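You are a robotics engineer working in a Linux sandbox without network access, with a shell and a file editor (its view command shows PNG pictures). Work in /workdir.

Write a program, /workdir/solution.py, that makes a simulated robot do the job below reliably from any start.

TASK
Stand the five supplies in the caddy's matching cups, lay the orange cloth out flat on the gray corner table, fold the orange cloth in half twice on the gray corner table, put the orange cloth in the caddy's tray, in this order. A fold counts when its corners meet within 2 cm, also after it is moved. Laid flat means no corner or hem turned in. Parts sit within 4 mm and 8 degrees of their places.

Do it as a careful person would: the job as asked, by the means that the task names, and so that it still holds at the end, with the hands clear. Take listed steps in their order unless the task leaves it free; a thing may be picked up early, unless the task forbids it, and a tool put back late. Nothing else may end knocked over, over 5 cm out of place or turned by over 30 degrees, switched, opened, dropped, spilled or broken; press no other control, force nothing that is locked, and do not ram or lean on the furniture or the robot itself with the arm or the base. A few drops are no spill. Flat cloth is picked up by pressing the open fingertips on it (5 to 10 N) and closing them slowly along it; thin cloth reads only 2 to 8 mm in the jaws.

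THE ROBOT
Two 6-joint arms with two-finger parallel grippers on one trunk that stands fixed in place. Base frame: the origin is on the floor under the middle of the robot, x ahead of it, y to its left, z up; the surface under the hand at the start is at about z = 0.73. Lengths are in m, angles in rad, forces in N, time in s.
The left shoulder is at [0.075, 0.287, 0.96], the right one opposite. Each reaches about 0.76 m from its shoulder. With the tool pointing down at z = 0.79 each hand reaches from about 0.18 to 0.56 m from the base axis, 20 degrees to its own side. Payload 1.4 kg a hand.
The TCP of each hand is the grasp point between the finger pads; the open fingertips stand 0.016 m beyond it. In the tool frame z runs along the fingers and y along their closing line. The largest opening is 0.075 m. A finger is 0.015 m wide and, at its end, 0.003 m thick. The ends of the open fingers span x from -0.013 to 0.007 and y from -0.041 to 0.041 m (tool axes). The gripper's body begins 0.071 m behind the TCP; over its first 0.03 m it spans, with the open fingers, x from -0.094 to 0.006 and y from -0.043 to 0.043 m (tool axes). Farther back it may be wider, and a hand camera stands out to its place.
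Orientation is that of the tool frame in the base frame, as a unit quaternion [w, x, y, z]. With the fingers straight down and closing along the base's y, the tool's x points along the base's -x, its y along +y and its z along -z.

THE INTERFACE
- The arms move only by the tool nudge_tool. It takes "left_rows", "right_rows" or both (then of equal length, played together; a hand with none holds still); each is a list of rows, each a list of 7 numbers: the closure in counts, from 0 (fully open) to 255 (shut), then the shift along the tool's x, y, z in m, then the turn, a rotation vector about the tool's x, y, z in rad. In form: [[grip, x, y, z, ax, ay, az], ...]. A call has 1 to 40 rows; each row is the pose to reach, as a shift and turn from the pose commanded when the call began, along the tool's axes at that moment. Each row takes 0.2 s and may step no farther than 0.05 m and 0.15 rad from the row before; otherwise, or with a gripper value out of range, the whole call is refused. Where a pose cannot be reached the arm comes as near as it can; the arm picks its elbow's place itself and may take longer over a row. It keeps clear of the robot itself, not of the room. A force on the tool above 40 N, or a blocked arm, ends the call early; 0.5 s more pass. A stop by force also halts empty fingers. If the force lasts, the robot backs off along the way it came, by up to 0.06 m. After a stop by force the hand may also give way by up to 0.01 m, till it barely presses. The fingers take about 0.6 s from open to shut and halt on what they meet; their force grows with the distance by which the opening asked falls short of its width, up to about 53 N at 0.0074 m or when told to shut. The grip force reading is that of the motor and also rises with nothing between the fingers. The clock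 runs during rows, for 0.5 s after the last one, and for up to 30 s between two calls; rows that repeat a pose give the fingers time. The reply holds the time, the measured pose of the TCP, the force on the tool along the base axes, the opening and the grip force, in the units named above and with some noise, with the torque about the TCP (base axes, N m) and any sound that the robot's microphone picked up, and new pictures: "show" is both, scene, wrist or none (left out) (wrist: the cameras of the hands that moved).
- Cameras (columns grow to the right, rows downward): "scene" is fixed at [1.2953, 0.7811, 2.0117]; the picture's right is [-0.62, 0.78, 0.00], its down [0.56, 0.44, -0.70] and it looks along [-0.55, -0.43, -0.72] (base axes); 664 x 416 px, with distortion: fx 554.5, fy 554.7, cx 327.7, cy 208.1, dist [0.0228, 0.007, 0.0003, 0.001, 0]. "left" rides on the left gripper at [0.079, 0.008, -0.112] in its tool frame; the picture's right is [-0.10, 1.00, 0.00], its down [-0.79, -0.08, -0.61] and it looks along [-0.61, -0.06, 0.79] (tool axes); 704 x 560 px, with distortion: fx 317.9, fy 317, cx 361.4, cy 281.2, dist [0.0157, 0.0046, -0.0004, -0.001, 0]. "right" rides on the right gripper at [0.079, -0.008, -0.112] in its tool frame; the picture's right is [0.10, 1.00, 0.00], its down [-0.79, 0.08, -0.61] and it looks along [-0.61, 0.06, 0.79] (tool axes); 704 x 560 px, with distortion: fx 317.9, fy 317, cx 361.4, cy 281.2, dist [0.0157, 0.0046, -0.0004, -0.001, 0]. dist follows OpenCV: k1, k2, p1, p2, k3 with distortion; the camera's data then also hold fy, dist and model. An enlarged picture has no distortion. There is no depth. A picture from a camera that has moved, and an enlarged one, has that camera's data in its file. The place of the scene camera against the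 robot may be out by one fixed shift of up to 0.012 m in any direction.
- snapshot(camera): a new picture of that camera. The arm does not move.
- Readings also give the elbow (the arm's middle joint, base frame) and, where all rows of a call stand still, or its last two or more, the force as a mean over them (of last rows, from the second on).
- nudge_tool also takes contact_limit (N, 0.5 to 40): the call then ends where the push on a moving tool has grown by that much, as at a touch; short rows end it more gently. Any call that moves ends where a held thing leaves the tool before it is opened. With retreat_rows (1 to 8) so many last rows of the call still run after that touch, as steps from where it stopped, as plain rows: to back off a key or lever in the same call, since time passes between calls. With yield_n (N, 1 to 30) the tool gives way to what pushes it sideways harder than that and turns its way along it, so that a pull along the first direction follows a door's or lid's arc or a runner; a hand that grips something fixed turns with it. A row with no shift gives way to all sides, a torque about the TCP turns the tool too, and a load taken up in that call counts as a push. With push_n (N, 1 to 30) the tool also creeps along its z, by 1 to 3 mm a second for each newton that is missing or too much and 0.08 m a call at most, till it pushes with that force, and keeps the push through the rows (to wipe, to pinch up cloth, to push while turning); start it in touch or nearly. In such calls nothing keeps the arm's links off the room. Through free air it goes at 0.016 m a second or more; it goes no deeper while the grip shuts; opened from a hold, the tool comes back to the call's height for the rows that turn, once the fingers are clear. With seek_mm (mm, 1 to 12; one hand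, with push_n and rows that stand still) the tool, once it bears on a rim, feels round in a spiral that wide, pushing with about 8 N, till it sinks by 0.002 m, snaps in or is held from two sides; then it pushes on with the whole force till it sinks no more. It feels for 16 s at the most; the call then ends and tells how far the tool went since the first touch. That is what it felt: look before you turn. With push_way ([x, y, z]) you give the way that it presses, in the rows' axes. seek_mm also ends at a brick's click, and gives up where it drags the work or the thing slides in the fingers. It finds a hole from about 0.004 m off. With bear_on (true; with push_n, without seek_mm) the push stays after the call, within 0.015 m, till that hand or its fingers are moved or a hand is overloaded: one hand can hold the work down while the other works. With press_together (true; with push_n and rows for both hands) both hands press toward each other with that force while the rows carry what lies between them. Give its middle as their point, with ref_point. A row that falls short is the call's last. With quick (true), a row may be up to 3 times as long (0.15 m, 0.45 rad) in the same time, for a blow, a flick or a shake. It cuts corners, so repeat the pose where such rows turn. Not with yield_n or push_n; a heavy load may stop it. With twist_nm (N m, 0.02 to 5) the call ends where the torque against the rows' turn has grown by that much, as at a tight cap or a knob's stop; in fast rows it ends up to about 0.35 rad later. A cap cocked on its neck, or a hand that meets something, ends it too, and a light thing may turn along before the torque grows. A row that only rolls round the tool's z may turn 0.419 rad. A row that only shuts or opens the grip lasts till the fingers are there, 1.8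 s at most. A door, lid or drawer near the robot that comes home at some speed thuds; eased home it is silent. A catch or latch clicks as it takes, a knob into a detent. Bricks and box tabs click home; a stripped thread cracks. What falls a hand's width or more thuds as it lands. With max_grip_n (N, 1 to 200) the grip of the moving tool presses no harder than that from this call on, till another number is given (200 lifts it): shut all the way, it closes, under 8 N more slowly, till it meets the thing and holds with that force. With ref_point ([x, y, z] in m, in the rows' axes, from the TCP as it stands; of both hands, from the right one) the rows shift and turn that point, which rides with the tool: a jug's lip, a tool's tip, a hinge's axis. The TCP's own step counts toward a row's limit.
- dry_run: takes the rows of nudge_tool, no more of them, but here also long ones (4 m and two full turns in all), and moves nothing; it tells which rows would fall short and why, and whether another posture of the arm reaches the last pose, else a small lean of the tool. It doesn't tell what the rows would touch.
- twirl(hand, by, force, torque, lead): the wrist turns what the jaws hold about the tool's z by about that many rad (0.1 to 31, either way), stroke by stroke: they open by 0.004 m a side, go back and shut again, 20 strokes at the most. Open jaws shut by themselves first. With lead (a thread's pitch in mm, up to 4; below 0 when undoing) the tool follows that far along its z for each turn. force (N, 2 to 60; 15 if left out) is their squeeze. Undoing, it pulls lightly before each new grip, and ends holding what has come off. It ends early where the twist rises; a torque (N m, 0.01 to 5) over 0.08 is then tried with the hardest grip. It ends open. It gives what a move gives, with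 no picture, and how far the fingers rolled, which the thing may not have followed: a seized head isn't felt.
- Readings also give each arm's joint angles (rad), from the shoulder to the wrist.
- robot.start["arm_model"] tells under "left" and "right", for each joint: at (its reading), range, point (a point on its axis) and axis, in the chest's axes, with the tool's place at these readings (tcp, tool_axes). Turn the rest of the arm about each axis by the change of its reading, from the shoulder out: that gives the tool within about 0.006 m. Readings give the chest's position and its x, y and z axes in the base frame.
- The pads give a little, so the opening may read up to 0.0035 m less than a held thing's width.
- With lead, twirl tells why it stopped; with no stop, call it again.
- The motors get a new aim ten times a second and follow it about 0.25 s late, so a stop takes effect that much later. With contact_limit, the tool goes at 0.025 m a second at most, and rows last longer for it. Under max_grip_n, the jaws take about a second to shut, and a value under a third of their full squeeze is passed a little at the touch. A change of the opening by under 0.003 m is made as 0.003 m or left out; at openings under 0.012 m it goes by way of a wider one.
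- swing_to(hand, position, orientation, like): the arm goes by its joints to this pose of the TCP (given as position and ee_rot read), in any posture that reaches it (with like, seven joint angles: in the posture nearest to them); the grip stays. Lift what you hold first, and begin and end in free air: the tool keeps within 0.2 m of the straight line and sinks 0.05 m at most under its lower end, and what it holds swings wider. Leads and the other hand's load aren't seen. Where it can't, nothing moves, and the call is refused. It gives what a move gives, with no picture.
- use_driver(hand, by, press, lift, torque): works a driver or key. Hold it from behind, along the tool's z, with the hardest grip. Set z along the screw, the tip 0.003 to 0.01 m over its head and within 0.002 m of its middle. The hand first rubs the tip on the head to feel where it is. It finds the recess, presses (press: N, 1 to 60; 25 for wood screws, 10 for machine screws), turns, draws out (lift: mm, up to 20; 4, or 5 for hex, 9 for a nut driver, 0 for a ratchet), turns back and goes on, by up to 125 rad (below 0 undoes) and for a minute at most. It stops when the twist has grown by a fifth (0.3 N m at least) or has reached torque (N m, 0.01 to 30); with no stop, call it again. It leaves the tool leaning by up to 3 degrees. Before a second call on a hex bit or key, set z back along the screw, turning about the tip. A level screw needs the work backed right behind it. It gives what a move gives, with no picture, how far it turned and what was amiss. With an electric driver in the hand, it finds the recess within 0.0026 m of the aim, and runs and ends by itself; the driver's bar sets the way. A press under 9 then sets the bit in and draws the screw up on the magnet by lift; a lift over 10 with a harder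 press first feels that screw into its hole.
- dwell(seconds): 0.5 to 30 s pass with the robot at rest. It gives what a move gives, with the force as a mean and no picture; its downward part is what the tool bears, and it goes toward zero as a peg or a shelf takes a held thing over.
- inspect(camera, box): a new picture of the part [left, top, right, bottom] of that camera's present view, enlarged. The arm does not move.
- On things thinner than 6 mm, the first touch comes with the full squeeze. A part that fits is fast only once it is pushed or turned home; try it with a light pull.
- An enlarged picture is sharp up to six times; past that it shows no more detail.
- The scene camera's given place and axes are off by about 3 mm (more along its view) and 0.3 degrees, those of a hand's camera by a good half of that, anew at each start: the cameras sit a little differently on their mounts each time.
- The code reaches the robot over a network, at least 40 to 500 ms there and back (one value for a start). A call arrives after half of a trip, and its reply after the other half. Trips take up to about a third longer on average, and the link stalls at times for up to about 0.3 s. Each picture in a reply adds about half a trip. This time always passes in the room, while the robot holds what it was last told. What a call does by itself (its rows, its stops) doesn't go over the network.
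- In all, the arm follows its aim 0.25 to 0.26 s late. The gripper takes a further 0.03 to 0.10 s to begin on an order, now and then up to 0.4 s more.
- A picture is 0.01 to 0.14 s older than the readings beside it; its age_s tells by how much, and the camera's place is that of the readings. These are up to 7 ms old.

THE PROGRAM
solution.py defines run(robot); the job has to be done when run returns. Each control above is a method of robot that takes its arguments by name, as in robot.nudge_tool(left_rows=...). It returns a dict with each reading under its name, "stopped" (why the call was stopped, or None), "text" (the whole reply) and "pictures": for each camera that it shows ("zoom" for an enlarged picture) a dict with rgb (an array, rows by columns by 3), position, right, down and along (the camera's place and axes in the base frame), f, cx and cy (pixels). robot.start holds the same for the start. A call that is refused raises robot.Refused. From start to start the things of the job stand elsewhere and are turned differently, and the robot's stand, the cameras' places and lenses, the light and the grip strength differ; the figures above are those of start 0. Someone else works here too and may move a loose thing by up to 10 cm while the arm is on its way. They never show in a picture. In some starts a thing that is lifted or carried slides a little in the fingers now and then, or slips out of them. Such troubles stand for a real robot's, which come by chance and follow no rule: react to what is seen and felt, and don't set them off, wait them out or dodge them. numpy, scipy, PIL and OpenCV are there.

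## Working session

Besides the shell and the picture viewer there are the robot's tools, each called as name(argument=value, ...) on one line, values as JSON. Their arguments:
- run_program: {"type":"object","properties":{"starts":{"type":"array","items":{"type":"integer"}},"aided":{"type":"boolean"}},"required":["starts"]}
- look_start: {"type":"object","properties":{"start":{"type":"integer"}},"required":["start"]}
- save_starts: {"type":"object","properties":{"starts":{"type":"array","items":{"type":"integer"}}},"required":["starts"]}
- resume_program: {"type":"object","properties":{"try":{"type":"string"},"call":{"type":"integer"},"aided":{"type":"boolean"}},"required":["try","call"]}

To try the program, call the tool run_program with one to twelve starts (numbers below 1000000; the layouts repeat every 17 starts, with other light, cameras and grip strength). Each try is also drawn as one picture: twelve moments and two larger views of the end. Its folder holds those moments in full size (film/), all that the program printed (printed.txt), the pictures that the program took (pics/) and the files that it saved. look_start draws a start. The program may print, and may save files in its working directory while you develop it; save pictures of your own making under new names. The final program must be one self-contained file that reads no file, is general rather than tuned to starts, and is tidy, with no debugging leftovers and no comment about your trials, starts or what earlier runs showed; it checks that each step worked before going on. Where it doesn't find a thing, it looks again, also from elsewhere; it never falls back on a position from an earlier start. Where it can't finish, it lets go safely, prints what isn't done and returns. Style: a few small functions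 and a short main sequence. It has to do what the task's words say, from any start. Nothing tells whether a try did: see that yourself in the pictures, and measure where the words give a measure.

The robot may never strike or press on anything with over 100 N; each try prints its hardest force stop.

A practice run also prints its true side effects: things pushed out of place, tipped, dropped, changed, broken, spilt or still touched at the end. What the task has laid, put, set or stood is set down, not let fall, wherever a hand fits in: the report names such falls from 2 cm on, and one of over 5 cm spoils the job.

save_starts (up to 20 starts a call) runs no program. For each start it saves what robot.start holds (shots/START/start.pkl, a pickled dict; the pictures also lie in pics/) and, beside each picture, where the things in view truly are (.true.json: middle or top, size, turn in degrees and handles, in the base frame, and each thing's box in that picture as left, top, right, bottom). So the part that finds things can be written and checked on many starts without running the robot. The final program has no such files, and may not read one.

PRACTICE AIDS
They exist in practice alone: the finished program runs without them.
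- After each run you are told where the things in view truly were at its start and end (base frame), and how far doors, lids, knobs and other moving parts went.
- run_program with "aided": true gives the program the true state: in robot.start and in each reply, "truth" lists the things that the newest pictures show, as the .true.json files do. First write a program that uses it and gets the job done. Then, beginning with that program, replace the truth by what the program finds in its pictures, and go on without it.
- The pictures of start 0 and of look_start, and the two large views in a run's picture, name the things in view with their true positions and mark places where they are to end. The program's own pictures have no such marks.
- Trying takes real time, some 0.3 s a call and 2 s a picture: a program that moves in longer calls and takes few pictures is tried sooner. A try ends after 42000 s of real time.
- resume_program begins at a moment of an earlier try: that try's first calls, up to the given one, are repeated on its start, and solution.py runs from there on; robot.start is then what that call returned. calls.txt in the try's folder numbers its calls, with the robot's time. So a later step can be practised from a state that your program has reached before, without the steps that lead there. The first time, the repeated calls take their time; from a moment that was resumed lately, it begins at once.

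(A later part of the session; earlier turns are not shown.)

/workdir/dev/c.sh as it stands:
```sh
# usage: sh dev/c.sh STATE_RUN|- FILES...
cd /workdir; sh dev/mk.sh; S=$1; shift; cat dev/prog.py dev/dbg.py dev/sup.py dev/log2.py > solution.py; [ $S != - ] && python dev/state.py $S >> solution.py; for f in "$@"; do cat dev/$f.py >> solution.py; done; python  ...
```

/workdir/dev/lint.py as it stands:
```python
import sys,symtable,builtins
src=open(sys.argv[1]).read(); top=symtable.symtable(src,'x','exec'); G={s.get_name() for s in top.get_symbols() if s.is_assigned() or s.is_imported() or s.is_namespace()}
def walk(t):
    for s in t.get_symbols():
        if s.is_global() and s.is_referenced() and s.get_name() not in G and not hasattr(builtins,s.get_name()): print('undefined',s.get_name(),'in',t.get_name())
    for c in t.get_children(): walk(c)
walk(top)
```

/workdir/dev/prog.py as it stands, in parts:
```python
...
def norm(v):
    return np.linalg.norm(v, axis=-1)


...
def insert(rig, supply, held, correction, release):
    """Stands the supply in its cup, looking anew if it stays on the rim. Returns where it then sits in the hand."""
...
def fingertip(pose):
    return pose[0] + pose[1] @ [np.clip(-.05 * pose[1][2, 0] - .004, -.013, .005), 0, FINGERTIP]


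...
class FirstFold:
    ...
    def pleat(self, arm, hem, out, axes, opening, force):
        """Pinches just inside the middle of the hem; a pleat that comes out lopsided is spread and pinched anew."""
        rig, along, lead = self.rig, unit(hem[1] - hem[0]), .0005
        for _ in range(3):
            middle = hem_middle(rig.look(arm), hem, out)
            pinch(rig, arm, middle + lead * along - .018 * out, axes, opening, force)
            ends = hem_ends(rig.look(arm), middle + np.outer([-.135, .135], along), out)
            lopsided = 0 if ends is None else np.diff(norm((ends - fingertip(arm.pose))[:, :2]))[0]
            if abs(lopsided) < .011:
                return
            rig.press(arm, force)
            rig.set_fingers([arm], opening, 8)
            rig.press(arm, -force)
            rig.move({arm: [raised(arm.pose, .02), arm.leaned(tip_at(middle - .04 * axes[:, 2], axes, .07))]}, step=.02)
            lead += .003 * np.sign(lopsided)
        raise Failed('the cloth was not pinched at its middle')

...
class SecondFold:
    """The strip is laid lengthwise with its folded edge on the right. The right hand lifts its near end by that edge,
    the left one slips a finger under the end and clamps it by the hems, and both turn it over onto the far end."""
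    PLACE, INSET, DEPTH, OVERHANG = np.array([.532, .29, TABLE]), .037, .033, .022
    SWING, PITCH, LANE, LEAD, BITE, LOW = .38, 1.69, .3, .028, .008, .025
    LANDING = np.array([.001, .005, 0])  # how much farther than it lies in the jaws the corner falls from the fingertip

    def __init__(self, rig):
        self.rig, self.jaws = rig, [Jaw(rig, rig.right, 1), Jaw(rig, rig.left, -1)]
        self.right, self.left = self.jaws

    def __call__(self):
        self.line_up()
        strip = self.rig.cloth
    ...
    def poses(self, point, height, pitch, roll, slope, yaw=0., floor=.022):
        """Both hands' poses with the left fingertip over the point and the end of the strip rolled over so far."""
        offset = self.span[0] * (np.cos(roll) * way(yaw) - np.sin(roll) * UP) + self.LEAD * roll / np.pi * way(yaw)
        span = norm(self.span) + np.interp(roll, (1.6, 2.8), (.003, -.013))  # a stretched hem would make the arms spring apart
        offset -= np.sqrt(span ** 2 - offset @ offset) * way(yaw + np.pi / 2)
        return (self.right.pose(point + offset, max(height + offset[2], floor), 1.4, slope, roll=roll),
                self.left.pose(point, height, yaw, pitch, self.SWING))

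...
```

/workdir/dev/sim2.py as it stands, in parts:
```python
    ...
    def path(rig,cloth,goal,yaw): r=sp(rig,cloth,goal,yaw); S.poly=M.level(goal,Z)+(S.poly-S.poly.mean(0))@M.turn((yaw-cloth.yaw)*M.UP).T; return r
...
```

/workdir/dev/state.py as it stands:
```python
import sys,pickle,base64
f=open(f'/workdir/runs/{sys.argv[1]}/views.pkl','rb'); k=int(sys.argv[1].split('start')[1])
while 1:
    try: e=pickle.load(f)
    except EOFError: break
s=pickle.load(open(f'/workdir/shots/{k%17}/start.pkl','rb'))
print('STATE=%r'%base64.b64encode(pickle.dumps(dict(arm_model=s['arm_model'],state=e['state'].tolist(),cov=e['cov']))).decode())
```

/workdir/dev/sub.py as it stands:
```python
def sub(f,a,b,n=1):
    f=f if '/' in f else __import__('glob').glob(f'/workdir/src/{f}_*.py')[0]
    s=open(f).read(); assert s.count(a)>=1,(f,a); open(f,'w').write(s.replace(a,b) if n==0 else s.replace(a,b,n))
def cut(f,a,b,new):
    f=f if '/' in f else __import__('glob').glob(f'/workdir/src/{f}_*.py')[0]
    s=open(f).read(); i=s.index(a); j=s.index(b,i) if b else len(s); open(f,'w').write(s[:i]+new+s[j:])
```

```bash
cd /workdir; cut -c1-200 runs/043_start640/log.txt
```

```text
63 see [315,308] a90 [435,295] -4 [0] 
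84 see [313,308] a89 [401,227] -10 [0] 
84 OK lay_flat
107   pinched r [135,118] 0.6
127   no hem ends right
141   pinched l [139,137] 1.5
141  took [7.8,2.1] [300,300]
151  laid [6.0,2.1] r4 r4 l4
152  held [[-16,1],[-24,-1]]
170 see [156,302] a44 [458,218] -1 [1] [[-17,1],[-26,0]]
170 OK fold_once
198 see [309,165] a45 [387,117] -10 [1] [[-1,-20],[4,2]]
221 see [313,162] a46 [544,287] -5 [1] [[1,-20],[4,2]]
246   gap 29
261  scoop 2.6 tip [2,-18,19] moved [[0,-47],[-3,5],[-6,3],[1,-51]] 
288  traced tip [416,282,11] -2 A [[-27,30,4],[-24,29,19]]
294  clamped [2.6,2.6] yaw 6 flap [32,22] span [-2,-93,23] A [[-20,27,5],[-14,27,19]] l6
300   aim far [467,322] go [134,-4] h 102 T [[-4,32,20],[9,30,25]] ci [[-1,4],[-2,4],[0,3],[-1,3],[0,3],[-1,3],[-1,4],None,[-2,1],[2,2],[-4,1],[4,6],[-1,-2],[-2,-2],[-1,-3],None] [2.6,2.3] 
304   aim far [462,337] go [45,14] h 51 T [[-1,31,19],[12,28,22]] ci [[-2,-2]] [2.6,2.6] 
308   aim far [462,338] go [22,5] h 25 T [[-1,28,19],[12,25,21]] ci [[-3,0]] [2.6,2.6] 
317   aim far [467,336] go [24,-7] h 27 T [[-1,27,20],[14,25,21]] ci [[-2,-2]] [22.1,2.3] r6
319   aim far [468,334] go [6,-7] h 25 T [[0,30,20],[13,27,21]] ci [[-2,-3]] [22.1,2.3] 
321   aim far [473,331] go [4,-5] h 24 T [[0,30,20],[13,27,22]] ci [[-2,-3]] [22.1,2.3] 
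322   opening h 25 B [[40,8],[37,27]] T [[-1,29,20],[12,26,21]]
325   opened [[45,27,1],[30,38,13],[40,8,1],[37,28,1]]
331 fold2 =33/31 [[7,2,1],[-8,13,13],[2,-17,1],[-1,3,1]] top 25
335 see [156,177] a25 [411,250] 4 [2] =33/31
335 OK fold_again
357 see [168,153] a23 [369,307] -10 [2] =36/35
357 turned =36/35 [[-1,8,1],[-17,-5,12],[18,-2,1],[-1,0,1]] top 25
385 see [168,153] a23 [372,287] -27 [2] =37/36
407   gap 25
422  scoop 2.9 tip [-4,-20,20] moved [[7,-38],[10,-36],[10,-36],[9,-36]] 
439 in =41/39 [[-6,6,6],[-16,-11,18],[20,4,5],[1,2,5]] top 32
439    2.6 r6 r6 r6 r11
446 tray =41/39 [[-6,6,6],[-16,-11,18],[20,4,5],[1,2,5]] top 29
446  K [-64,-83,8]
453 OK put_in_tray
```

```bash
cd /workdir; for d in runs/03[7-9]_* runs/04[0-3]_*; do [ -f $d/log.txt ] && echo $(basename $d) $(grep -E "pinched|no hem|took|held \[" $d/log.txt | sed -E 's/^[0-9]+ +//; s/pinched //; s/ \[300,300\]//'); done | cut -c1-190; python dev/hv.py 3 .7 043_start640:rl:95:145
```

```text
037_start0 r [128,129] -2.0 l [136,133] 3.3 took [2.3,2.1] held [[-2,3],[5,3]]
037_start108 r [129,134] 0.3 l [138,130] 4.7 took [2.0,2.4] held [[-1,4],[4,5]]
037_start126 r [132,134] 0.1 l [137,139] 2.8 took [2.3,2.3] held [[0,4],[4,5]]
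037_start144 r [134,137] 1.4 l [134,138] -3.6 took [1.9,2.3] held [[0,7],[0,7]]
037_start162 r [130,131] 2.2 l [133,132] 2.9 took [2.3,2.1] held [[-1,5],[6,5]]
037_start18 r [119,118] -2.0 l [137,137] 3.8 took [2.4,2.4] held [[-1,7],[-1,8]]
037_start180 r [130,135] -1.0 l [136,134] 3.5 took [1.9,2.2] held [[0,5],[4,5]]
037_start198 r [130,134] -1.4 l [139,138] 2.2 took [2.0,2.2] held [[-1,4],[5,5]]
037_start36 r [124,122] -0.1 l [139,140] 2.7 took [2.3,2.1] held [[-3,5],[-2,6]]
037_start54 r [134,138] 0.3 l [130,135] -1.2 took [1.9,1.9] held [[0,4],[6,6]]
037_start72 r [133,136] 1.0 l [141,135] 2.6 took [2.1,2.3] held [[-1,5],[4,6]]
037_start90 r [132,131] -0.5 l [135,136] 4.2 took [2.2,2.2] held [[-2,4],[4,5]]
038_start0 r [129,130] -0.6 l [136,123] 2.1 l [133,133] 3.5 took [2.1,2.1] held [[0,4],[4,6]]
038_start108 r [128,134] 0.2 l [137,131] 2.5 took [2.0,2.0] held [[-1,5],[5,6]]
038_start126 r [133,135] 1.4 l [136,139] 3.7 took [2.3,2.3] held [[0,3],[5,4]]
038_start144 no hem ends right l [137,138] 1.4 took [1.9,2.3] held [[1,5],[3,6]]
038_start162 no hem ends right l [132,130] 4.0 took [2.1,2.3] held [[0,3],[6,5]]
038_start18 no hem ends right l [136,137] 2.4 took [2.2,2.2] held [[-2,5],[2,6]]
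038_start180 no hem ends right l [135,133] 0.6 took [1.9,2.2] held [[0,6],[4,7]]
038_start198 r [129,133] -0.6 l [140,137] 0.8 took [2.0,2.2] held [[-1,5],[3,6]]
038_start36 no hem ends right l [140,142] 1.7 took [2.3,2.1] held [[-3,4],[0,5]]
038_start54 r [133,137] 1.4 l [130,135] 4.2 took [1.9,2.2] held [[0,9],[-3,11]]
038_start72 r [134,135] 2.8 l [140,136] 1.4 took [2.1,2.3] held [[0,6],[3,7]]
038_start90 r [131,131] 0.6 l [136,133] 2.5 took [2.2,2.5] held [[-1,3],[5,4]]
039_start224
039_start242
039_start261 r [129,134] 1.8 l [134,130] 2.3 took [2.2,2.1] [370,300] held [[0,4],[4,5]]
039_start279
039_start298 r [129,133] 2.2 l [137,132] 4.0 took [1.9,2.2] held [[-2,5],[3,6]]
039_start306 r [134,134] 2.3 l [134,132] 2.1 took [2.1,2.3] held [[0,7],[2,6]]
039_start331 r [130,134] 1.1 l [139,135] 2.0 took [1.9,1.9] held [[-2,6],[-3,7]]
039_start350 r [135,102] 1.2 no hem ends right no hem ends left r [131,117] 1.6 no hem ends right no hem ends left r [131,114] 2.1 no hem ends right no hem ends left
039_start370 r [134,136] 0.7 l [137,135] 1.1 took [2.0,2.2] held [[-1,7],[2,7]]
039_start388 r [130,134] 1.4 l [135,136] 1.7 took [2.0,2.3] held [[-2,6],[2,7]]
039_start407 no hem ends right l [139,136] 6.8 took [1.9,2.2] held [[1,5],[2,6]]
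040_start409 r [133,132] -1.3 l [138,140] 2.8 took [2.0,2.2] held [[-1,5],[4,5]]
040_start427 r [134,137] 1.5 l [140,138] 3.2 took [2.2,2.2] held [[0,5],[4,6]]
040_start430 r [130,134] 1.9 l [137,137] 3.1 took [1.9,2.3] held [[-1,3],[5,4]]
040_start453 r [131,134] 1.2 l [139,141] 1.7 took [2.2,2.2] held [[-1,5],[5,6]]
040_start471 no hem ends right l [135,137] 4.2 took [2.2,2.2] held [[0,5],[4,4]]
040_start491 r [129,135] -0.1 l [136,138] 2.9 took [2.0,2.3] held [[0,8],[-2,7]]
040_start496 r [132,135] 0.6 l [141,138] 5.2 took [2.0,2.3] held [[-1,5],[1,6]]
040_start514 r [131,133] 0.4 l [135,131] 0.3 took [2.3,2.3] held [[-1,5],[5,6]]
040_start534 r [132,94] 1.9 r [130,129] -0.5 l [135,134] 0.6 took [1.9,2.6] held [[-2,3],[5,5]]
040_start553 no hem ends right l [135,134] 1.3 took [1.8,2.2] held [[-2,2],[4,2]]
040_start571 r [131,134] -0.9 l [137,137] 4.4 took [2.3,2.1] held [[-1,5],[1,6]]
040_start594 r [131,132] 3.0 l [136,136] 3.6 took [2.2,2.2] held [[0,5],[1,6]]
041_start409 r [134,133] 0.3 l [136,135] 2.0 took [2.0,2.2] held [[-1,6],[3,7]]
041_start496 r [132,134] 1.5 l [140,138] 1.4 took [2.0,2.3] held [[-1,5],[3,6]]
041_start594 r [130,131] 1.8 l [138,139] 3.1 took [2.2,2.4] held [[-2,6],[-2,6]]
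041_start600 r [132,133] 4.5 l [137,137] 3.9 took [1.9,2.2] held [[-1,4],[4,5]]
041_start601 r [129,132] 1.9 l [136,133] 2.5 took [2.0,2.0] held [[-2,3],[5,4]]
041_start602 r [132,136] 1.1 l [136,131] 2.5 took [1.9,2.2] held [[-1,4],[6,4]]
041_start603 no hem ends right l [139,140] 3.6 took [2.0,2.3] held [[-1,5],[3,6]]
041_start604 no hem ends right l [133,133] 2.0 took [2.2,2.2] held [[0,2],[5,3]]
041_start605 r [129,136] -1.2 l [139,142] 0.6 took [2.0,2.4] held [[-1,5],[2,5]]
041_start606 r [129,131] -1.1 l [138,135] 1.2 took [2.2,2.2] held [[0,4],[5,5]]
041_start607 r [133,135] 1.6 l [135,131] 2.7 took [2.3,2.2] held [[-1,6],[4,7]]
041_start608 r [132,132] -1.3 l [140,144] 3.1 took [1.9,2.2] held [[-2,5],[3,6]]
042_start620 no hem ends right l [141,138] 0.2 took [2.0,2.5] held [[0,6],[4,6]]
042_start621 r [130,134] 0.4 l [137,131] 4.2 took [2.0,2.2] held [[0,4],[5,6]]
042_start622 r [132,130] -1.2 l [140,133] 1.7 took [2.0,2.0] held [[-1,7],[1,7]]
042_start623 r [130,134] 2.1 l [140,138] 4.2 took [2.0,2.3] held [[-1,5],[2,6]]
042_start624 r [131,133] -0.4 l [138,135] 5.1 took [2.1,2.2] held [[-1,6],[2,6]]
042_start625 r [132,133] 0.5 l [137,138] 4.3 took [1.9,2.2] held [[-1,3],[2,4]]
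042_start626 no hem ends right l [136,135] 2.7 took [2.1,2.1] held [[-3,4],[2,5]]
042_start627 r [131,133] 0.2 l [137,131] 0.6 took [2.2,2.2] held [[-1,5],[4,5]]
042_start628 r [133,131] -1.3 l [135,130] 4.3 took [2.1,2.3] held [[-2,4],[3,5]]
042_start629 r [125,130] -2.8 l [136,130] 0.5 took [2.2,2.2] held [[-1,1],[6,3]]
042_start630 r [133,134] -1.1 l [138,128] 2.6 took [2.1,2.2] held [[-1,9],[0,9]]
042_start631 r [135,137] -0.2 l [141,141] 1.4 took [2.1,2.1] held [[1,5],[2,6]]
043_start627 r [134,132] -0.1 l [136,133] 1.5 took [2.2,2.4] held [[-1,6],[2,6]]
043_start629 r [127,132] -1.3 l [134,131] 3.4 took [2.2,2.2] held [[1,4],[5,4]]
043_start632 r [131,136] 2.4 l [138,141] 3.5 took [2.1,2.4] held [[-1,6],[1,7]]
043_start633 no hem ends right l [140,138] 1.7 took [1.9,2.3] held [[0,4],[5,5]]
043_start634 r [130,134] 0.1 l [136,135] 1.9 took [2.1,2.2] held [[-1,3],[6,4]]
043_start635 no hem ends right l [136,133] 1.1 took [2.2,2.2] [370,300] held [[-1,5],[3,6]]
043_start636 r [133,134] 1.4 l [137,138] 1.5 took [2.0,2.2] held [[8,10],[1,10]]
043_start637 r [130,137] 1.7 l [141,134] 3.1 took [2.0,2.2] held [[-1,7],[2,7]]
043_start638 r [129,131] 2.1 l [138,131] 1.8 took [2.0,2.3] held [[-2,4],[4,5]]
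043_start639 r [132,134] -0.2 l [136,131] 2.4 took [2.3,2.3] held [[-1,7],[2,6]]
043_start640 r [135,118] 0.6 no hem ends right l [139,137] 1.5 took [7.8,2.1] held [[-16,1],[-24,-1]]
043_start641 no hem ends right l [135,135] 2.6 took [2.1,2.1] held [[-1,4],[4,5]]
```

View /workdir/dev/s1.png

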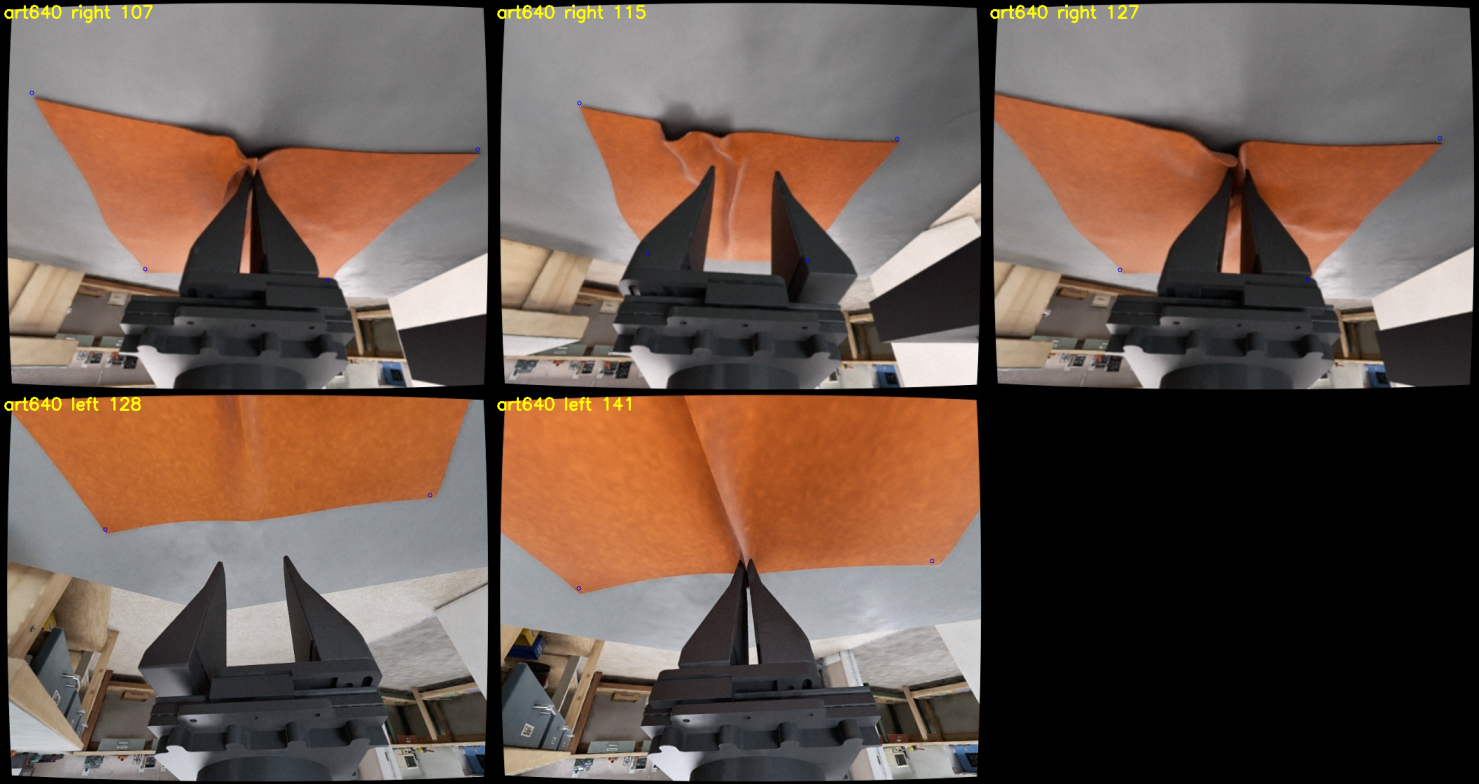

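```bash
cd /workdir; cp -r src dev/old/src043; awk '$2>100 && $2<108' runs/043_start640/trace.txt | cut -c1-200; grep -n "max_grip_n': 200" runs/040_start534/trace.txt runs/039_start350/trace.txt | awk '{print $1,$2,$(NF-3)}' | tail -22; cat > dev/e44.py <<'EOF'
import sys; sys.path.insert(0,'dev')
from sub import *
sub('g',"LANDING = np.array([.001, .005, 0])","LANDING = np.array([-.001, .012, 0])")
sub('g',"(.003, -.013))","(.003, -.018))")
sub('g',"""            lopsided = 0 if ends is None else np.diff(norm((ends - fingertip(arm.pose))[:, :2]))[0]
            if abs(lopsided) < .011:
                return
""","""            near, far = (0, 0) if ends is None else norm((ends - fingertip(arm.pose))[:, :2])
            if abs(far - near) < .011 or max(near, far) < .14:  # a wrinkle may shorten one half, but lengthens none
                return
""")
sub('g',"lead += .003 * np.sign(lopsided)","lead += .003 * np.sign(far - near)")
EOF
python dev/e44.py; sh dev/c.sh - exp32
```

```text
49 100.2 {'right_rows': 4} | r [0.382 0.097 0.748] q[ 0.85  1.09  1.11  0.72  1.36 -0.49] w0.04 F[-4.2, -3.9, 11.3] 
50 103.4 {'max_grip_n': 25, 'right_rows': 1} | r [0.38  0.099 0.749] q[ 0.86  1.09  1.1   0.72  1.36 -0.49] w0.0026 F[0.6, -0.3, 10.6] 
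51 105.0 {'right_rows': 4} | r [0.378 0.101 0.75 ] q[ 0.86  1.08  1.1   0.72  1.36 -0.49] w0.0026 F[1.9, 2.1, 3.3] 
52 106.1 {'max_grip_n': 200, 'right_rows': 2} | r [0.379 0.1   0.75 ] q[ 0.86  1.08  1.1   0.72  1.36 -0.49] w0.0023 F[-0.4, -0.2, 2.2] 
53 106.9 {'show': 'wrist', 'right_rows': 1} | r [0.379 0.1   0.75 ] q[ 0.86  1.08  1.1   0.72  1.36 -0.49] w0.0023 F[-0.1, 0.7, 2.7] 
runs/040_start534/trace.txt:207:207 418.9 w0.0022
runs/040_start534/trace.txt:225:225 444.0 w0.0019
runs/040_start534/trace.txt:235:235 457.8 w0.0026
runs/040_start534/trace.txt:290:290 581.4 w0.0026
runs/040_start534/trace.txt:309:309 609.4 w0.0026
runs/040_start534/trace.txt:366:366 718.2 w0.0032
runs/039_start350/trace.txt:251:251 594.0 w0.0022
runs/039_start350/trace.txt:267:267 621.0 w0.002
runs/039_start350/trace.txt:301:301 695.9 w0.0022
runs/039_start350/trace.txt:316:316 720.5 w0.002
runs/039_start350/trace.txt:348:348 790.3 w0.0022
runs/039_start350/trace.txt:365:365 819.3 w0.0022
undefined STATE in resumed
```

```bash
cd /workdir; cat src/b_find.py src/c_plan.py
```

```text
# ---------------------------------------------------------------- finding the supplies

BEVEL = .001


class Supply:
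    """A round body with a cap. Its place is six numbers: its middle, then its axis toward the cap."""

    def __init__(self, name, colour, length, radius, seam, cap_radius, grip):
        self.name, self.colour, self.radius, self.half = name, colour, radius, length / 2
        self.seam, self.grip = seam - self.half, grip - self.half
        self.sections = ([(-self.half, self.half, radius)] if cap_radius == radius else
                         [(-self.half, self.seam, radius), (self.seam, self.half, cap_radius)])
        self.place, self.done, self.doubts = None, False, 0

    def resting(self, point, heading=None, z=TABLE + .003):
        """Its place when it stands at the point, or lies there with its cap toward `heading`."""
        return np.r_[level(point, z + self.half), UP] if heading is None else np.r_[level(point, z + self.radius), way(heading)]

    def in_cup(self, caddy):
        return self.resting(caddy[0] + caddy[1] @ [CUPS[self.colour][0], CUP_ROW, 0], z=TABLE + FLOOR)

    def surface(self, place):
        """Points that cover its sides."""
        out = np.array([way(angle) for angle in np.arange(16) * np.pi / 8])
        points = [h * UP + radius * out for low, high, radius in self.sections for h in np.linspace(low, high, 2 + int((high - low) / .006))]
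        return place[:3] + np.concatenate(points) @ body_axes(place).T

    def outline(self, places, eye):
        """For each place, the silhouette of each section as a loop of points."""
        middle, axis = places[:, None, :3], unit(places[:, None, 3:])
        along = ((eye - middle) * axis).sum(2, keepdims=True)
        near = eye - middle - along * axis
        arc, side, loops = np.linspace(-.9, .9, 9)[:, None], np.linspace(.07, .93, 7)[:, None], []
        for low, high, radius in self.sections:
            edge = np.arccos(np.minimum(radius / norm(near), 1))[..., None]
            end = lambda faces_eye: np.where(faces_eye, np.pi - (np.pi - edge) * arc, edge * arc)
            angle = np.concatenate([end(along < low), edge + 0 * side, end(along > high)[:, ::-1], 0 * side - edge], 1)
            low, high = (at + sign * BEVEL * np.minimum(1, abs(along - at) / norm(near)[..., None]) for at, sign in ((low, 1), (high, -1)))
            height = low + (high - low) * np.r_[0 * arc, side, 0 * arc + 1, side[::-1]]
            loops.append(middle + height * axis + radius * (np.cos(angle) * unit(near) + np.sin(angle) * np.cross(axis, unit(near))))
        return np.stack(loops, 1)

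    def match(self, view, places, blur, inside=True):
        """How well the view's edges, and the colour inside them, bear out each place: up to 1, and 0 where nothing can be seen."""
        layers = view.layers(self.colour, blur)
        loops = view.project(self.outline(places, view.eye))
        out = unit(np.roll(loops, -1, 2) - np.roll(loops, 1, 2))[..., ::-1] * [-1, 1] * blur
        core = (loops + loops.mean(2, keepdims=True)) / 2
        inner, outer, core, free = (cv2.remap(image, np.float32(at).reshape(len(places), -1, 2), None, cv2.INTER_LINEAR) for image, at in
                                    ((layers, loops - out), (layers, loops + out), (layers, core), (view.free, loops)))
        step = norm(inner[..., :3] - outer[..., :3])
        value = .45 * step / (step + 25) + .5 * (inner[..., 3] - outer[..., 3]) + inside * (.3 * core[..., 3] - .25)
        return 2 * (value * free).mean(1) / (free.mean(1) + .1)

    def fit(self, views, place, cov, blurs, inside=True):
        """The place near the given one that fits the views best, and its match in each."""
        prior = np.linalg.inv(cov)

        def score(places, step):
            off = places - place
            return sum(self.match(view, places, blurs[step], inside) for view in views) - .004 * (off @ prior * off).sum(1)

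        found = cross_entropy(score, place, cov, [.0002] * 3 + [.003] * 3, len(blurs), 400)
        root, loops = np.linalg.cholesky(prior).T, lambda view, x: view.project(self.outline(x[None], view.eye))[0]
        for reach in 4, 3, 2:
            edges = [trace(view, at.reshape(-1, 2), unit(np.roll(at, -1, 1) - np.roll(at, 1, 1)).reshape(-1, 2), reach)
                     for view in views for at in [loops(view, found)]]

            def misses(x):
                off = [((loops(view, x).reshape(-1, 2) - at) * normals).sum(1)[ok] for view, (at, normals, ok) in zip(views, edges)]
                return np.r_[np.concatenate([np.sign(d) * np.sqrt(np.log1p((4 * d / reach) ** 2)) for d in off]), root @ (x - place)]

            found = least_squares(misses, found, x_scale=np.sqrt(np.diag(cov)), max_nfev=8).x
        found[3:] = unit(found[3:])
        return found, np.array([self.match(view, found[None], 1.5, inside)[0] for view in views])

    def seam_depth(self, view, place):
        """How dark a line shows where the cap's seam would be."""
        near = unit(np.cross(place[3:], np.cross(view.eye - place[:3], place[3:])))
        ring = self.radius * turn(np.linspace(-.7, .7, 9)[:, None] * place[3:]) @ near
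        pixels = view.project(place[:3] + ring + (self.seam + np.arange(-.006, .006, .0005))[:, None, None] * place[3:])
        bright = (sample(np.float32(view.rgb.max(2)), pixels) * sample(view.free, pixels)).mean(1)
        return (np.minimum(bright[:-10], bright[10:]) - bright[5:-5]).max()

    def hot_spots(self, views, caddy, heights):
        """The spots of the table over which, at these heights, the views show most of its colour."""
        cell, votes, count = .005, 0, .7 * len(heights)
        grid = plane(TABLE, cell)
        for view, height in itertools.product(views, heights):
            pixels = view.project(grid + height * UP)
            votes, count = votes + sample(view.colour(self.colour), pixels), count + sample(view.free, pixels)
        searched = (norm((grid - self.in_cup(caddy)[:3])[..., :2]) > self.radius + .015) & (norm(grid - views[0].arm.shoulder) < .67)
        votes = np.float32(votes / count * searched)
        peaks = cv2.GaussianBlur(votes, (0, 0), .7 * self.radius / cell) - cv2.GaussianBlur(votes, (0, 0), 3 * self.radius / cell)
        for _ in range(6 if self.colour == 'white' else 2):
            peak = grid.reshape(-1, 3)[peaks.argmax()]
            peaks[norm(grid - peak) < .04] = 0
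            yield peak

    def find(self, views, caddy):
        """Searches the views for it, standing or lying, and notes its place if it is there."""
        results = []
        for headings, heights in ([None], self.half * np.array([.3, 1, 1.7])), (np.arange(0, np.pi, .26), [self.radius + .003]):
            for spot in self.hot_spots(views, caddy, heights):
                around = spot + plane(0, .006, (-.024, -.024), (.025, .025)).reshape(-1, 3)
                places = np.array([self.resting(point, heading) for point in around for heading in headings])
                scores = sum(self.match(view, places, 3) for view in views)
                results.append((scores.max(), places[scores.argmax()]))
        cov = np.diag([.005, .005, .004, .1, .1, .1]) ** 2
        fits = [self.fit(views, place, cov, (3, 3, 2, 2, 1.5, 1.5)) for _, place in sorted(results, key=lambda r: -r[0])[:2]]
        place, scores = max(fits, key=lambda fit: fit[1].sum())
        if (scores > .55).sum() >= 2:
            self.place = self.checked(views, place)[0]

    def checked(self, views, place):
        """Its place near the given one, with the cap's end told anew if it lies, and its match."""
        lean = .012 if place[5] > .995 else .05
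        cov = np.diag([.006, .006, .003, lean, lean, lean]) ** 2
        axes = [UP] if place[5] > .995 else [place[3:]] if place[5] > .6 else [place[3:], -place[3:]]
        fits = [self.fit(views, np.r_[place[:3], axis], cov, (4, 3, 3, 2, 2, 1.5)) for axis in axes]
        return max(fits, key=lambda fit: fit[1].sum() if len(self.sections) > 1 else sum(self.seam_depth(v, fit[0]) for v in views))


def body_axes(place):
    return frame_of(place[3:], way(heading_of(place[3:]) + np.pi / 2))


def new_supplies():
    return [Supply('oil bottle', 'blue', .070, .0105, .0515, .0065, .044),
            Supply('grease jar', 'yellow', .045, .021, .030, .021, .040),
            Supply('needle tube', 'red', .075, .008, .056, .008, .062),
            Supply('alcohol bottle', 'white', .095, .018, .077, .0113, .067),
            Supply('glue stick', 'purple', .085, .0125, .0665, .0125, .072)]


def soft_heap(views, caddy):
    """Points that fill what every view shows as teal cloth."""
    grid = np.concatenate([plane(z, .012).reshape(-1, 3) for z in np.arange(TABLE + .01, TABLE + .13, .015)])
    teal = sum(sample(cv2.morphologyEx(v.colour('teal'), cv2.MORPH_CLOSE, np.ones((15, 15))), v.project(grid)) for v in views)
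    seen = sum(sample(v.free, v.project(grid)) for v in views)
    return grid[(seen > 1) & (teal > .8 * seen) & (norm((grid - caddy[0])[:, :2]) > .19)]


def survey(rig, first=None):
    """Looks at one part of the table after another till every supply that is not in its cup has been seen."""
    arm, views = rig.right, []
    arm.opening = 0
    spots = [first] * (first is not None) + [(.44, -.5), (.29, -.53), rig.caddy[0], (.56, -.28), (.42, .08), (.3, -.7)]
    for spot in spots:
        point = level(spot, TABLE + .03)
        for swing in -.9, .9:
            heading = heading_of(point - arm.shoulder)
            if visit(rig, arm, (look_at(point, heading + swing * less, tilt, distance)
                                for less in (1, .6) for distance in (.4, .34) for tilt in (.2, .05, .35, .5, -.15))):
                views.append(rig.look(arm))
        for supply in rig.supplies:
            if not supply.done and len(views) > 1:
                supply.find(views[-6:], rig.caddy)
        if all(s.done or s.place is not None for s in rig.supplies):
            break
    if not len(rig.soft):
        rig.soft = soft_heap(views, rig.caddy)


# ---------------------------------------------------------------- planning the grips

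def in_hand(pose, place):
    return np.r_[(place[:3] - pose[0]) @ pose[1], place[3:] @ pose[1]]


def in_room(pose, held):
    return np.r_[pose[0] + pose[1] @ held[:3], pose[1] @ held[3:]]


def holding(place, held, spin):
    """The hand's pose when a supply that sits at `held` in the tool frame is at `place`, spun so far about its axis."""
    axes = body_axes(place) @ turn(spin * UP) @ frame_of(held[3:], [0, 1, 0]).T
    return place[:3] - axes @ held[:3], axes


def holdings(place, held):
    """The ways to hold it there: all round if it stands, else from above."""
    if place[5] > .9:
        return [holding(place, held, spin) for spin in np.arange(24) * np.pi / 12]
    return [min((holding(place, held, spin) for spin in (0, np.pi)), key=lambda pose: pose[1][2, 2])]


class Room:
    """What stands on the table, for a hand with the given opening to keep clear of."""

    def __init__(self, rig, opening, besides=None):
        (origin, axes), (x, y) = rig.caddy, PLATE
        corners = np.array([(-x, -y), (x, -y), (x, TRAY_END), (-x, TRAY_END), (-x, -y), (-x, CUP_ROW), (x, CUP_ROW)])
        walls = np.concatenate([np.linspace(corners[k], corners[k + 1], 30) for k in (0, 1, 2, 3, 5)])
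        self.supplies = [s.surface(s.in_cup(rig.caddy) if s.done else s.place) for s in rig.supplies
                         if s is not besides and (s.done or s.place is not None)]
        self.points = np.concatenate([rig.soft, origin + np.c_[walls, np.full(len(walls), RIM - .004)] @ axes.T, *self.supplies])
        self.give = .02 * (np.arange(len(self.points)) < len(rig.soft))
        parts = hand_parts(opening)
        self.faces = [np.unique(ConvexHull(part).equations.round(5), axis=0) for part in parts]
        self.corners = np.concatenate(parts[2:])

    def gap(self, pose, floor=TABLE + .008):
        """The least gap between the hand and anything on the table, or the given floor."""
        p, axes = pose
        near = norm(self.points - p) < .25
        local = np.c_[(self.points[near] - p) @ axes, np.ones(near.sum())].T
        gaps = [((faces @ local).max(0) + self.give[near]).min(initial=1) for faces in self.faces]
        return min(*gaps, p[2] + (self.corners @ axes[2]).min() - floor)


class Planner:
    """Chooses how the right hand takes one supply and where it sets it down, clear of everything else."""

    def __init__(self, rig, supply):
        self.rig, self.supply, self.opening = rig, supply, 2 * supply.radius + .016
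        self.room, (origin, axes) = Room(rig, self.opening, supply), rig.caddy
        spots = origin + np.array([(0, -.035, 0), (-.04, -.045, 0), (.04, -.045, 0), (0, 0, 0), (0, -.07, 0)]) @ axes.T
        self.spots = [spot for spot in spots if all(norm((other - spot)[:, :2]).min() > .06 for other in self.room.supplies)]

    def cost(self, pose):
        """Grows as the hand comes near things, leans, rolls or has far to go, and as the arm stretches."""
        (p, axes), arm = pose, self.rig.right
        wrist = p - .2 * axes[:, 2] - arm.shoulder
        if norm(wrist[:2]) > max(.44, norm((p - arm.shoulder)[:2]) + .02):  # it would swing out over unseen ground
            return np.inf
        near, stretch = max(0, .012 - self.room.gap(pose)) / .004, np.clip((norm(wrist) - .465) / .01, 0, 7)
        roll = 1 - axes[:2, 0] @ unit((arm.shoulder - p)[:2])
        return near ** 2 + stretch + 6 * (1 + axes[2, 2]) + .3 * roll + 3 * apart((p, arm.pose[1]), pose)

    def cheapest(self, options, limit):
        """Of options that are tuples of poses, the cheapest one under the limit that the arm can reach."""
        arm = self.rig.right
        for cost, poses in sorted(((sum(map(self.cost, poses)), poses) for poses in options), key=lambda o: o[0]):
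            if cost >= limit:
                break
            if all(arm.reaches(raised(pose, up)) for pose in poses for up in (.035, 0)):
                if all(self.rig.allows({arm: arm.route(pose, TRANSIT)}) for pose in poses):
                    return cost, poses[0]
        return np.inf, None

    def grips(self, place, angle, along):
        """Poses that grip the supply `along` its axis from its middle, with the fingers at this angle to it."""
        axis = np.array([-np.sin(angle), 0, -np.cos(angle)])
        return [raised(pose, .005 * (place[5] <= .9)) for pose in holdings(place, np.r_[-along * axis, axis])]

    def releases(self, goal, held):
        supply, floor = self.supply, TABLE + FLOOR
        if goal == 'cup':
            return [(pose,) for pose in holdings(supply.in_cup(self.rig.caddy), held)]
        if goal == 'stand':
            return [(pose,) for spot in self.spots for pose in holdings(supply.resting(spot, z=floor), held)]
        places = [supply.resting(spot, heading, floor) for spot in self.spots for heading in np.arange(12) * np.pi / 6]
        return [(*holdings(place, held), *self.grips(place, -.8, supply.grip)) for place in places]

    def plan(self):
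        """Cost, grip and goal: straight to the cup, else stood in the tray, else laid there the right way round."""
        supply, best = self.supply, (np.inf, None, None)
        if supply.place[5] > .9:
            upright = [(angle, supply.grip) for angle in (0, .15, .3, .45, -.2, .6, .75)]
            stages = ('cup', upright, 0), ('stand', upright, 10)
        else:
            across = [(side * np.pi / 2 + tilt, along) for tilt in (0, .25, -.25, .5) for side in (1, -1) for along in (0, .015, -.015)]
            stages = ('stand', [(angle, supply.grip) for angle in (-.8, -.72, -.88)], 0), ('lay', across, 8)
        for goal, choices, detour in stages:
            for angle, along in choices:
                limit = min(best[0], 60) - detour
                taking, grip = self.cheapest(zip(self.grips(supply.place, angle, along)), limit)
                if grip:
                    leaving, release = self.cheapest(self.releases(goal, in_hand(grip, supply.place)), limit - taking)
                    if release:
                        best = taking + leaving + detour, grip, goal
        return best
```

```bash
cd /workdir; cat src/d_supplies.py
```

```text
# ---------------------------------------------------------------- standing the supplies in their cups

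def following(pose, old, new):
    """The pose moved along with a supply that goes from the old place to the new one."""
    swing = turn(np.cross(old[3:], new[3:]))
    return new[:3] + swing @ (pose[0] - old[:3]), swing @ pose[1]


def holds(arm, supply):
    return abs(arm.width - 2 * supply.radius + .001) < .005


def take(rig, supply, grip, opening):
    """Checks the supply's place from close by and grips it. Returns where it sits in the hand, or None."""
    arm, old = rig.right, supply.place
    arm.opening, heading = opening, heading_of(-grip[1][:, 0])
    radial, tilt = heading_of(grip[0] - arm.shoulder), np.clip(np.arcsin(-grip[1][2, 0]), 0, .2)
    visit(rig, arm, (look_at(level(old, max(old[2], TABLE + .03)), h, tilt + more, .24, .3)
                     for h in (heading, radial) for more in (0, .15, .3, .45)))
    place, (match,) = supply.checked([rig.look(arm)], old)
    supply.place = place if match > (.47 if supply.colour == 'white' else .57) else None
    if supply.place is None or place[3:] @ old[3:] < .95:
        return None
    grip = following(grip, old, place)
    rig.move({arm: [arm.leaned((level(grip[0], TABLE + .13), grip[1])), raised(grip, .04)]})
    rig.settle({arm: raised(grip, .04)}, .004, 2)
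    rig.move({arm: [grip]}, step=.012)
    rig.settle({arm: grip}, .003, 3)
    held = in_hand(arm.pose, place) * [1, 0, 1, 1, 0, 1]
    rig.set_fingers([arm], 0, max_grip_n=45)
    supply.place = None
    return held if holds(arm, supply) else None


def watch(rig, release):
    """Sets the left hand where its camera sees the right one's work aslant from the left, and leaves it room for that."""
    (left, right), heading = rig.arms, heading_of(rig.caddy[1][:, 1])
    left.opening = 0
    for distance, swing, tilt in itertools.product((.42, .47, .37), (-.95, -1.2, -.7, -1.5), (.55, .7, .4)):
        pose = look_at(level(release[0], TABLE + .05), heading + swing, tilt, distance, .33)
        path = left.reaches(pose, .07) and left.route(pose, TRANSIT)
        if path and rig.allows({left: path + [pose], right: [right.pose] * len(path) + [release]}):
            rig.move({left: path}, step=.045)
            return


def sighted(rig, supply, place):
    """The views of the carrying and the watching hand, with their poses refined by the caddy, and what hides the place from the latter."""
    side, own = rig.look(rig.left), rig.look(rig.right)
    rig.cov[:3, :3] += np.diag([.002, .002, .01]) ** 2  # a touch shifts the caddy
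    sight_caddy(rig, [side, own], [supply.surface(place)])
    others = [s.surface(s.in_cup(rig.caddy)) for s in rig.supplies if s.done and s is not supply]
    return own, side, rig.right.shapes() + [points for points in others if norm(points.mean(0) - side.eye) < norm(place[:3] - side.eye)]


def regard(rig, supply, held):
    """Looks at the supply in the hand with both cameras. Returns where it now sits and the correction of the hand's pose."""
    own, side, in_front = sighted(rig, supply, in_room(rig.right.pose, held))
    views, fits = [own.without([], hand=False), side.without(in_front)], []
    for wide in .6, 2.5:
        spread = np.kron(np.eye(2), own.pose[1]) * [.003 * wide, .0015, .005 * wide, .06 * wide, .015, .06 * wide]
        place, matches = supply.fit(views, in_room(own.pose, held), spread @ spread.T, (6, 4, 4, 3, 2, 2), inside=False)
        fits.append((matches.sum() - .05 * wide, in_hand(own.pose, place)))
    return max(fits, key=lambda fit: fit[0])[1], own.correction


class Landing:
    """The last centimetres of the held supply's way to its seat."""

    def __init__(self, rig, supply, held, correction, seat):
        self.rig, self.arm, self.supply, self.held, self.correction, self.seat = rig, rig.right, supply, held, correction, seat
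        self.owed = 0.  # how far the hand has been sent down without going

    @property
    def foot(self):
        place = in_room(twisted(self.arm.pose, self.correction), self.held)
        return place[:3] - self.supply.half * place[3:]

    @property
    def off(self):
        """From where the foot belongs to where it is."""
        return self.foot - self.seat[:3] + self.supply.half * self.seat[3:]

    def steer(self, *shifts):
        self.rig.play({self.arm: [self.arm.steering(self.foot, shift) for shift in shifts]})

    @property
    def borne(self):
        return self.owed > .02 or self.owed > .003 and self.arm.push > 2.5

    def aim(self, height):
        """Sinks to just over this height above the seat, closing in on the middle meanwhile."""
        for _ in range(6):
            gap = self.off[2] - height
            if norm(self.off[:2]) < .002 and gap < .007:
                return
            shift = level(-self.off, -np.clip(.6 * (gap - .003), 0, .008) if gap > .001 else .006)
            self.steer(shift / 2, shift)

    def sink(self, stroke):
        before = self.off[2]
        self.steer(-stroke / 2 * UP, -stroke * UP)
        self.owed = max(self.owed + stroke + 2 * (self.off[2] - before), 0)

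    def enter(self):
        """Lowers it into its cup, sliding it about under a light push if it rests on the rim. Tells whether it went in."""
        self.aim(RIM - FLOOR)
        for spot in [np.zeros(3)] + [radius * way(angle) for radius in (.0035, .007) for angle in np.arange(7) * np.pi / 3.5]:
            for _ in range(12 if not spot.any() else 3):
                miss, before = (spot - self.off)[:2], self.off[2]
                if before < .0065:
                    return True
                if norm(miss) > .0012 and (before > .0135 or self.borne):
                    self.steer(miss * (1 + .7 * self.borne))
                    self.owed = max(self.owed + 2 * min(self.off[2] - before + .001, 0), 0)
                elif self.borne:
                    break
                if not self.borne:
                    self.sink(.005)
        return self.off[2] < .01

    def rest(self):
        """Goes down till it is there or something bears it, and takes the push off."""
        for _ in range(12):
            if self.off[2] > -.007 and not self.borne:
                self.sink(np.clip(self.off[2], .003, .007))
        self.steer(np.clip(self.arm.push / 450, .002, .01) * UP)


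def insert(rig, supply, held, correction, release):
    """Stands the supply in its cup, looking anew if it stays on the rim. Returns where it then sits in the hand."""
    arm, depth = rig.right, RIM - FLOOR
    for _ in range(3):
        if (release[1] @ held[3:])[2] < .93 or not holds(arm, supply):
            break
        upright = twisted(following(release, in_room(release, held), supply.in_cup(rig.caddy)), -correction)
        rig.move({arm: [raised(upright, depth + .026), raised(upright, depth + .016)]}, step=.02)
        landing = Landing(rig, supply, held, sighted(rig, supply, in_room(arm.pose, held))[0].correction, supply.in_cup(rig.caddy))
        if norm(landing.off[:2]) < .015 and holds(arm, supply):
            supply.done = landing.enter()
            if supply.done:
                landing.rest()
                break
        rig.move({arm: [raised(arm.pose, .02 + landing.owed), arm.leaned(raised(upright, .07 + landing.owed))]}, step=.015)
        held, correction = regard(rig, supply, held)
    return held


def set_down(rig, supply, held, correction, release, seat):
    """Lowers the supply to a seat on a flat surface."""
    arm, release = rig.right, twisted(following(release, in_room(release, held), seat), -correction)
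    rig.move({arm: [raised(release, .03), raised(release, .018)]}, step=.02)
    rig.settle({arm: raised(release, .012)}, .004, 2)
    Landing(rig, supply, held, correction, seat).rest()
    supply.place = seat if holds(arm, supply) else None


def put(rig, supply, held, goal, grip):
    """Carries the supply to its cup or the tray; the tray also takes what will not go in its cup, else it goes back."""
    arm, goals, home = rig.right, ['cup', 'cup', 'stand', 'stand', 'lay'], in_room(grip, held)
    for goal in goals[goals.index(goal):]:
        planner = Planner(rig, supply)
        release = holds(arm, supply) and planner.cheapest(planner.releases(goal, held), 99)[1]
        if not release:
            continue
        rig.move({arm: arm.route(arm.leaned(raised(release, .06)), TRANSIT)})
        seat, correction, caddy = in_room(release, held), np.zeros(6), rig.caddy
        if goal == 'lay':
            sight_caddy(rig, [rig.look(arm)], [supply.surface(in_room(arm.pose, held))])
        elif holds(arm, supply):
            watch(rig, release)
            held, correction = regard(rig, supply, held)
        as_planned = goal == 'lay' or apart(caddy, rig.caddy) < .015 and (release[1] @ held[3:])[2] > .97
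        if as_planned and holds(arm, supply):
            if goal != 'cup':
                return set_down(rig, supply, held, correction, release, np.r_[seat[:3] + rig.caddy[0] - caddy[0], seat[3:]])
            held = insert(rig, supply, held, correction, release)
            if supply.done:
                return
        park(rig, rig.left)
    if holds(arm, supply):
        rig.move({arm: arm.route(arm.leaned(raised(grip, .06)), TRANSIT)})
        set_down(rig, supply, held, np.zeros(6), grip, home)


def let_go(rig, opening):
    """Opens the right hand gently and draws it straight up."""
    arm = rig.right
    arm.opening = min(arm.width, opening)
    rig.set_fingers([arm], opening, 3)
    rig.move({arm: [arm.leaned(raised(arm.pose, up)) for up in (.05, .09)]}, step=.017)


def check_cup(rig, supply):
    """Looks whether the supply truly stands in its cup; if not, it is to be taken again."""
    own, side, in_front = sighted(rig, supply, supply.in_cup(rig.caddy))
    seat = supply.in_cup(rig.caddy)
    body = supply.surface(seat)
    cup = body[body[:, 2] < TABLE + RIM]
    views = own.without([cup]), side.without(in_front + [cup])
    fits = [supply.fit(views, seat + [0, 0, up, 0, 0, 0], np.diag([.003, .003, .003, lean, lean, .01]) ** 2, (4, 3, 3, 2, 2))
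            for up, lean in ((0, .02), (.016, .12))]
    (seated, aloft), place = (matches.sum() for _, matches in fits), fits[1][0]
    if supply.doubts < 2 and (aloft > seated + .4 and place[2] > seat[2] + .005 or max(seated, aloft) < .3):
        supply.done, supply.place, supply.doubts = False, place if aloft > .8 else None, supply.doubts + 1


def next_plan(rig):
    """Grip, goal and planner of the supply to be taken next, the standing and easy ones first."""
    plans = []
    for supply in sorted((s for s in rig.supplies if not s.done and s.place is not None), key=lambda s: s.place[5] < .9):
        planner = Planner(rig, supply)
        plans.append((*planner.plan(), planner))
        if plans[-1][0] < 5:
            break
    return min(plans, key=lambda plan: plan[0], default=[None] * 4)[1:]


def stand_supplies(rig):
    """Brings every supply to its cup."""
    last_seen, stuck = None, 0
    for _ in range(20):
        waiting = [s for s in rig.supplies if not s.done]
        if not waiting or stuck == 2:
            break
        if stuck or any(s.place is None for s in waiting):
            survey(rig, last_seen)
        grip, goal, planner = next_plan(rig)
        stuck = 0 if grip else stuck + 1
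        if not grip:
            park(rig, rig.right)
            continue
        supply, last_seen = planner.supply, planner.supply.place[:3]
        held = take(rig, supply, grip, planner.opening)
        if held is not None:
            put(rig, supply, held, goal, rig.right.pose)
        let_go(rig, planner.opening)
        if supply.done:
            check_cup(rig, supply)
        if rig.left.pose[0][1] < .35:
            park(rig, rig.left)
    park(rig, rig.right)
```

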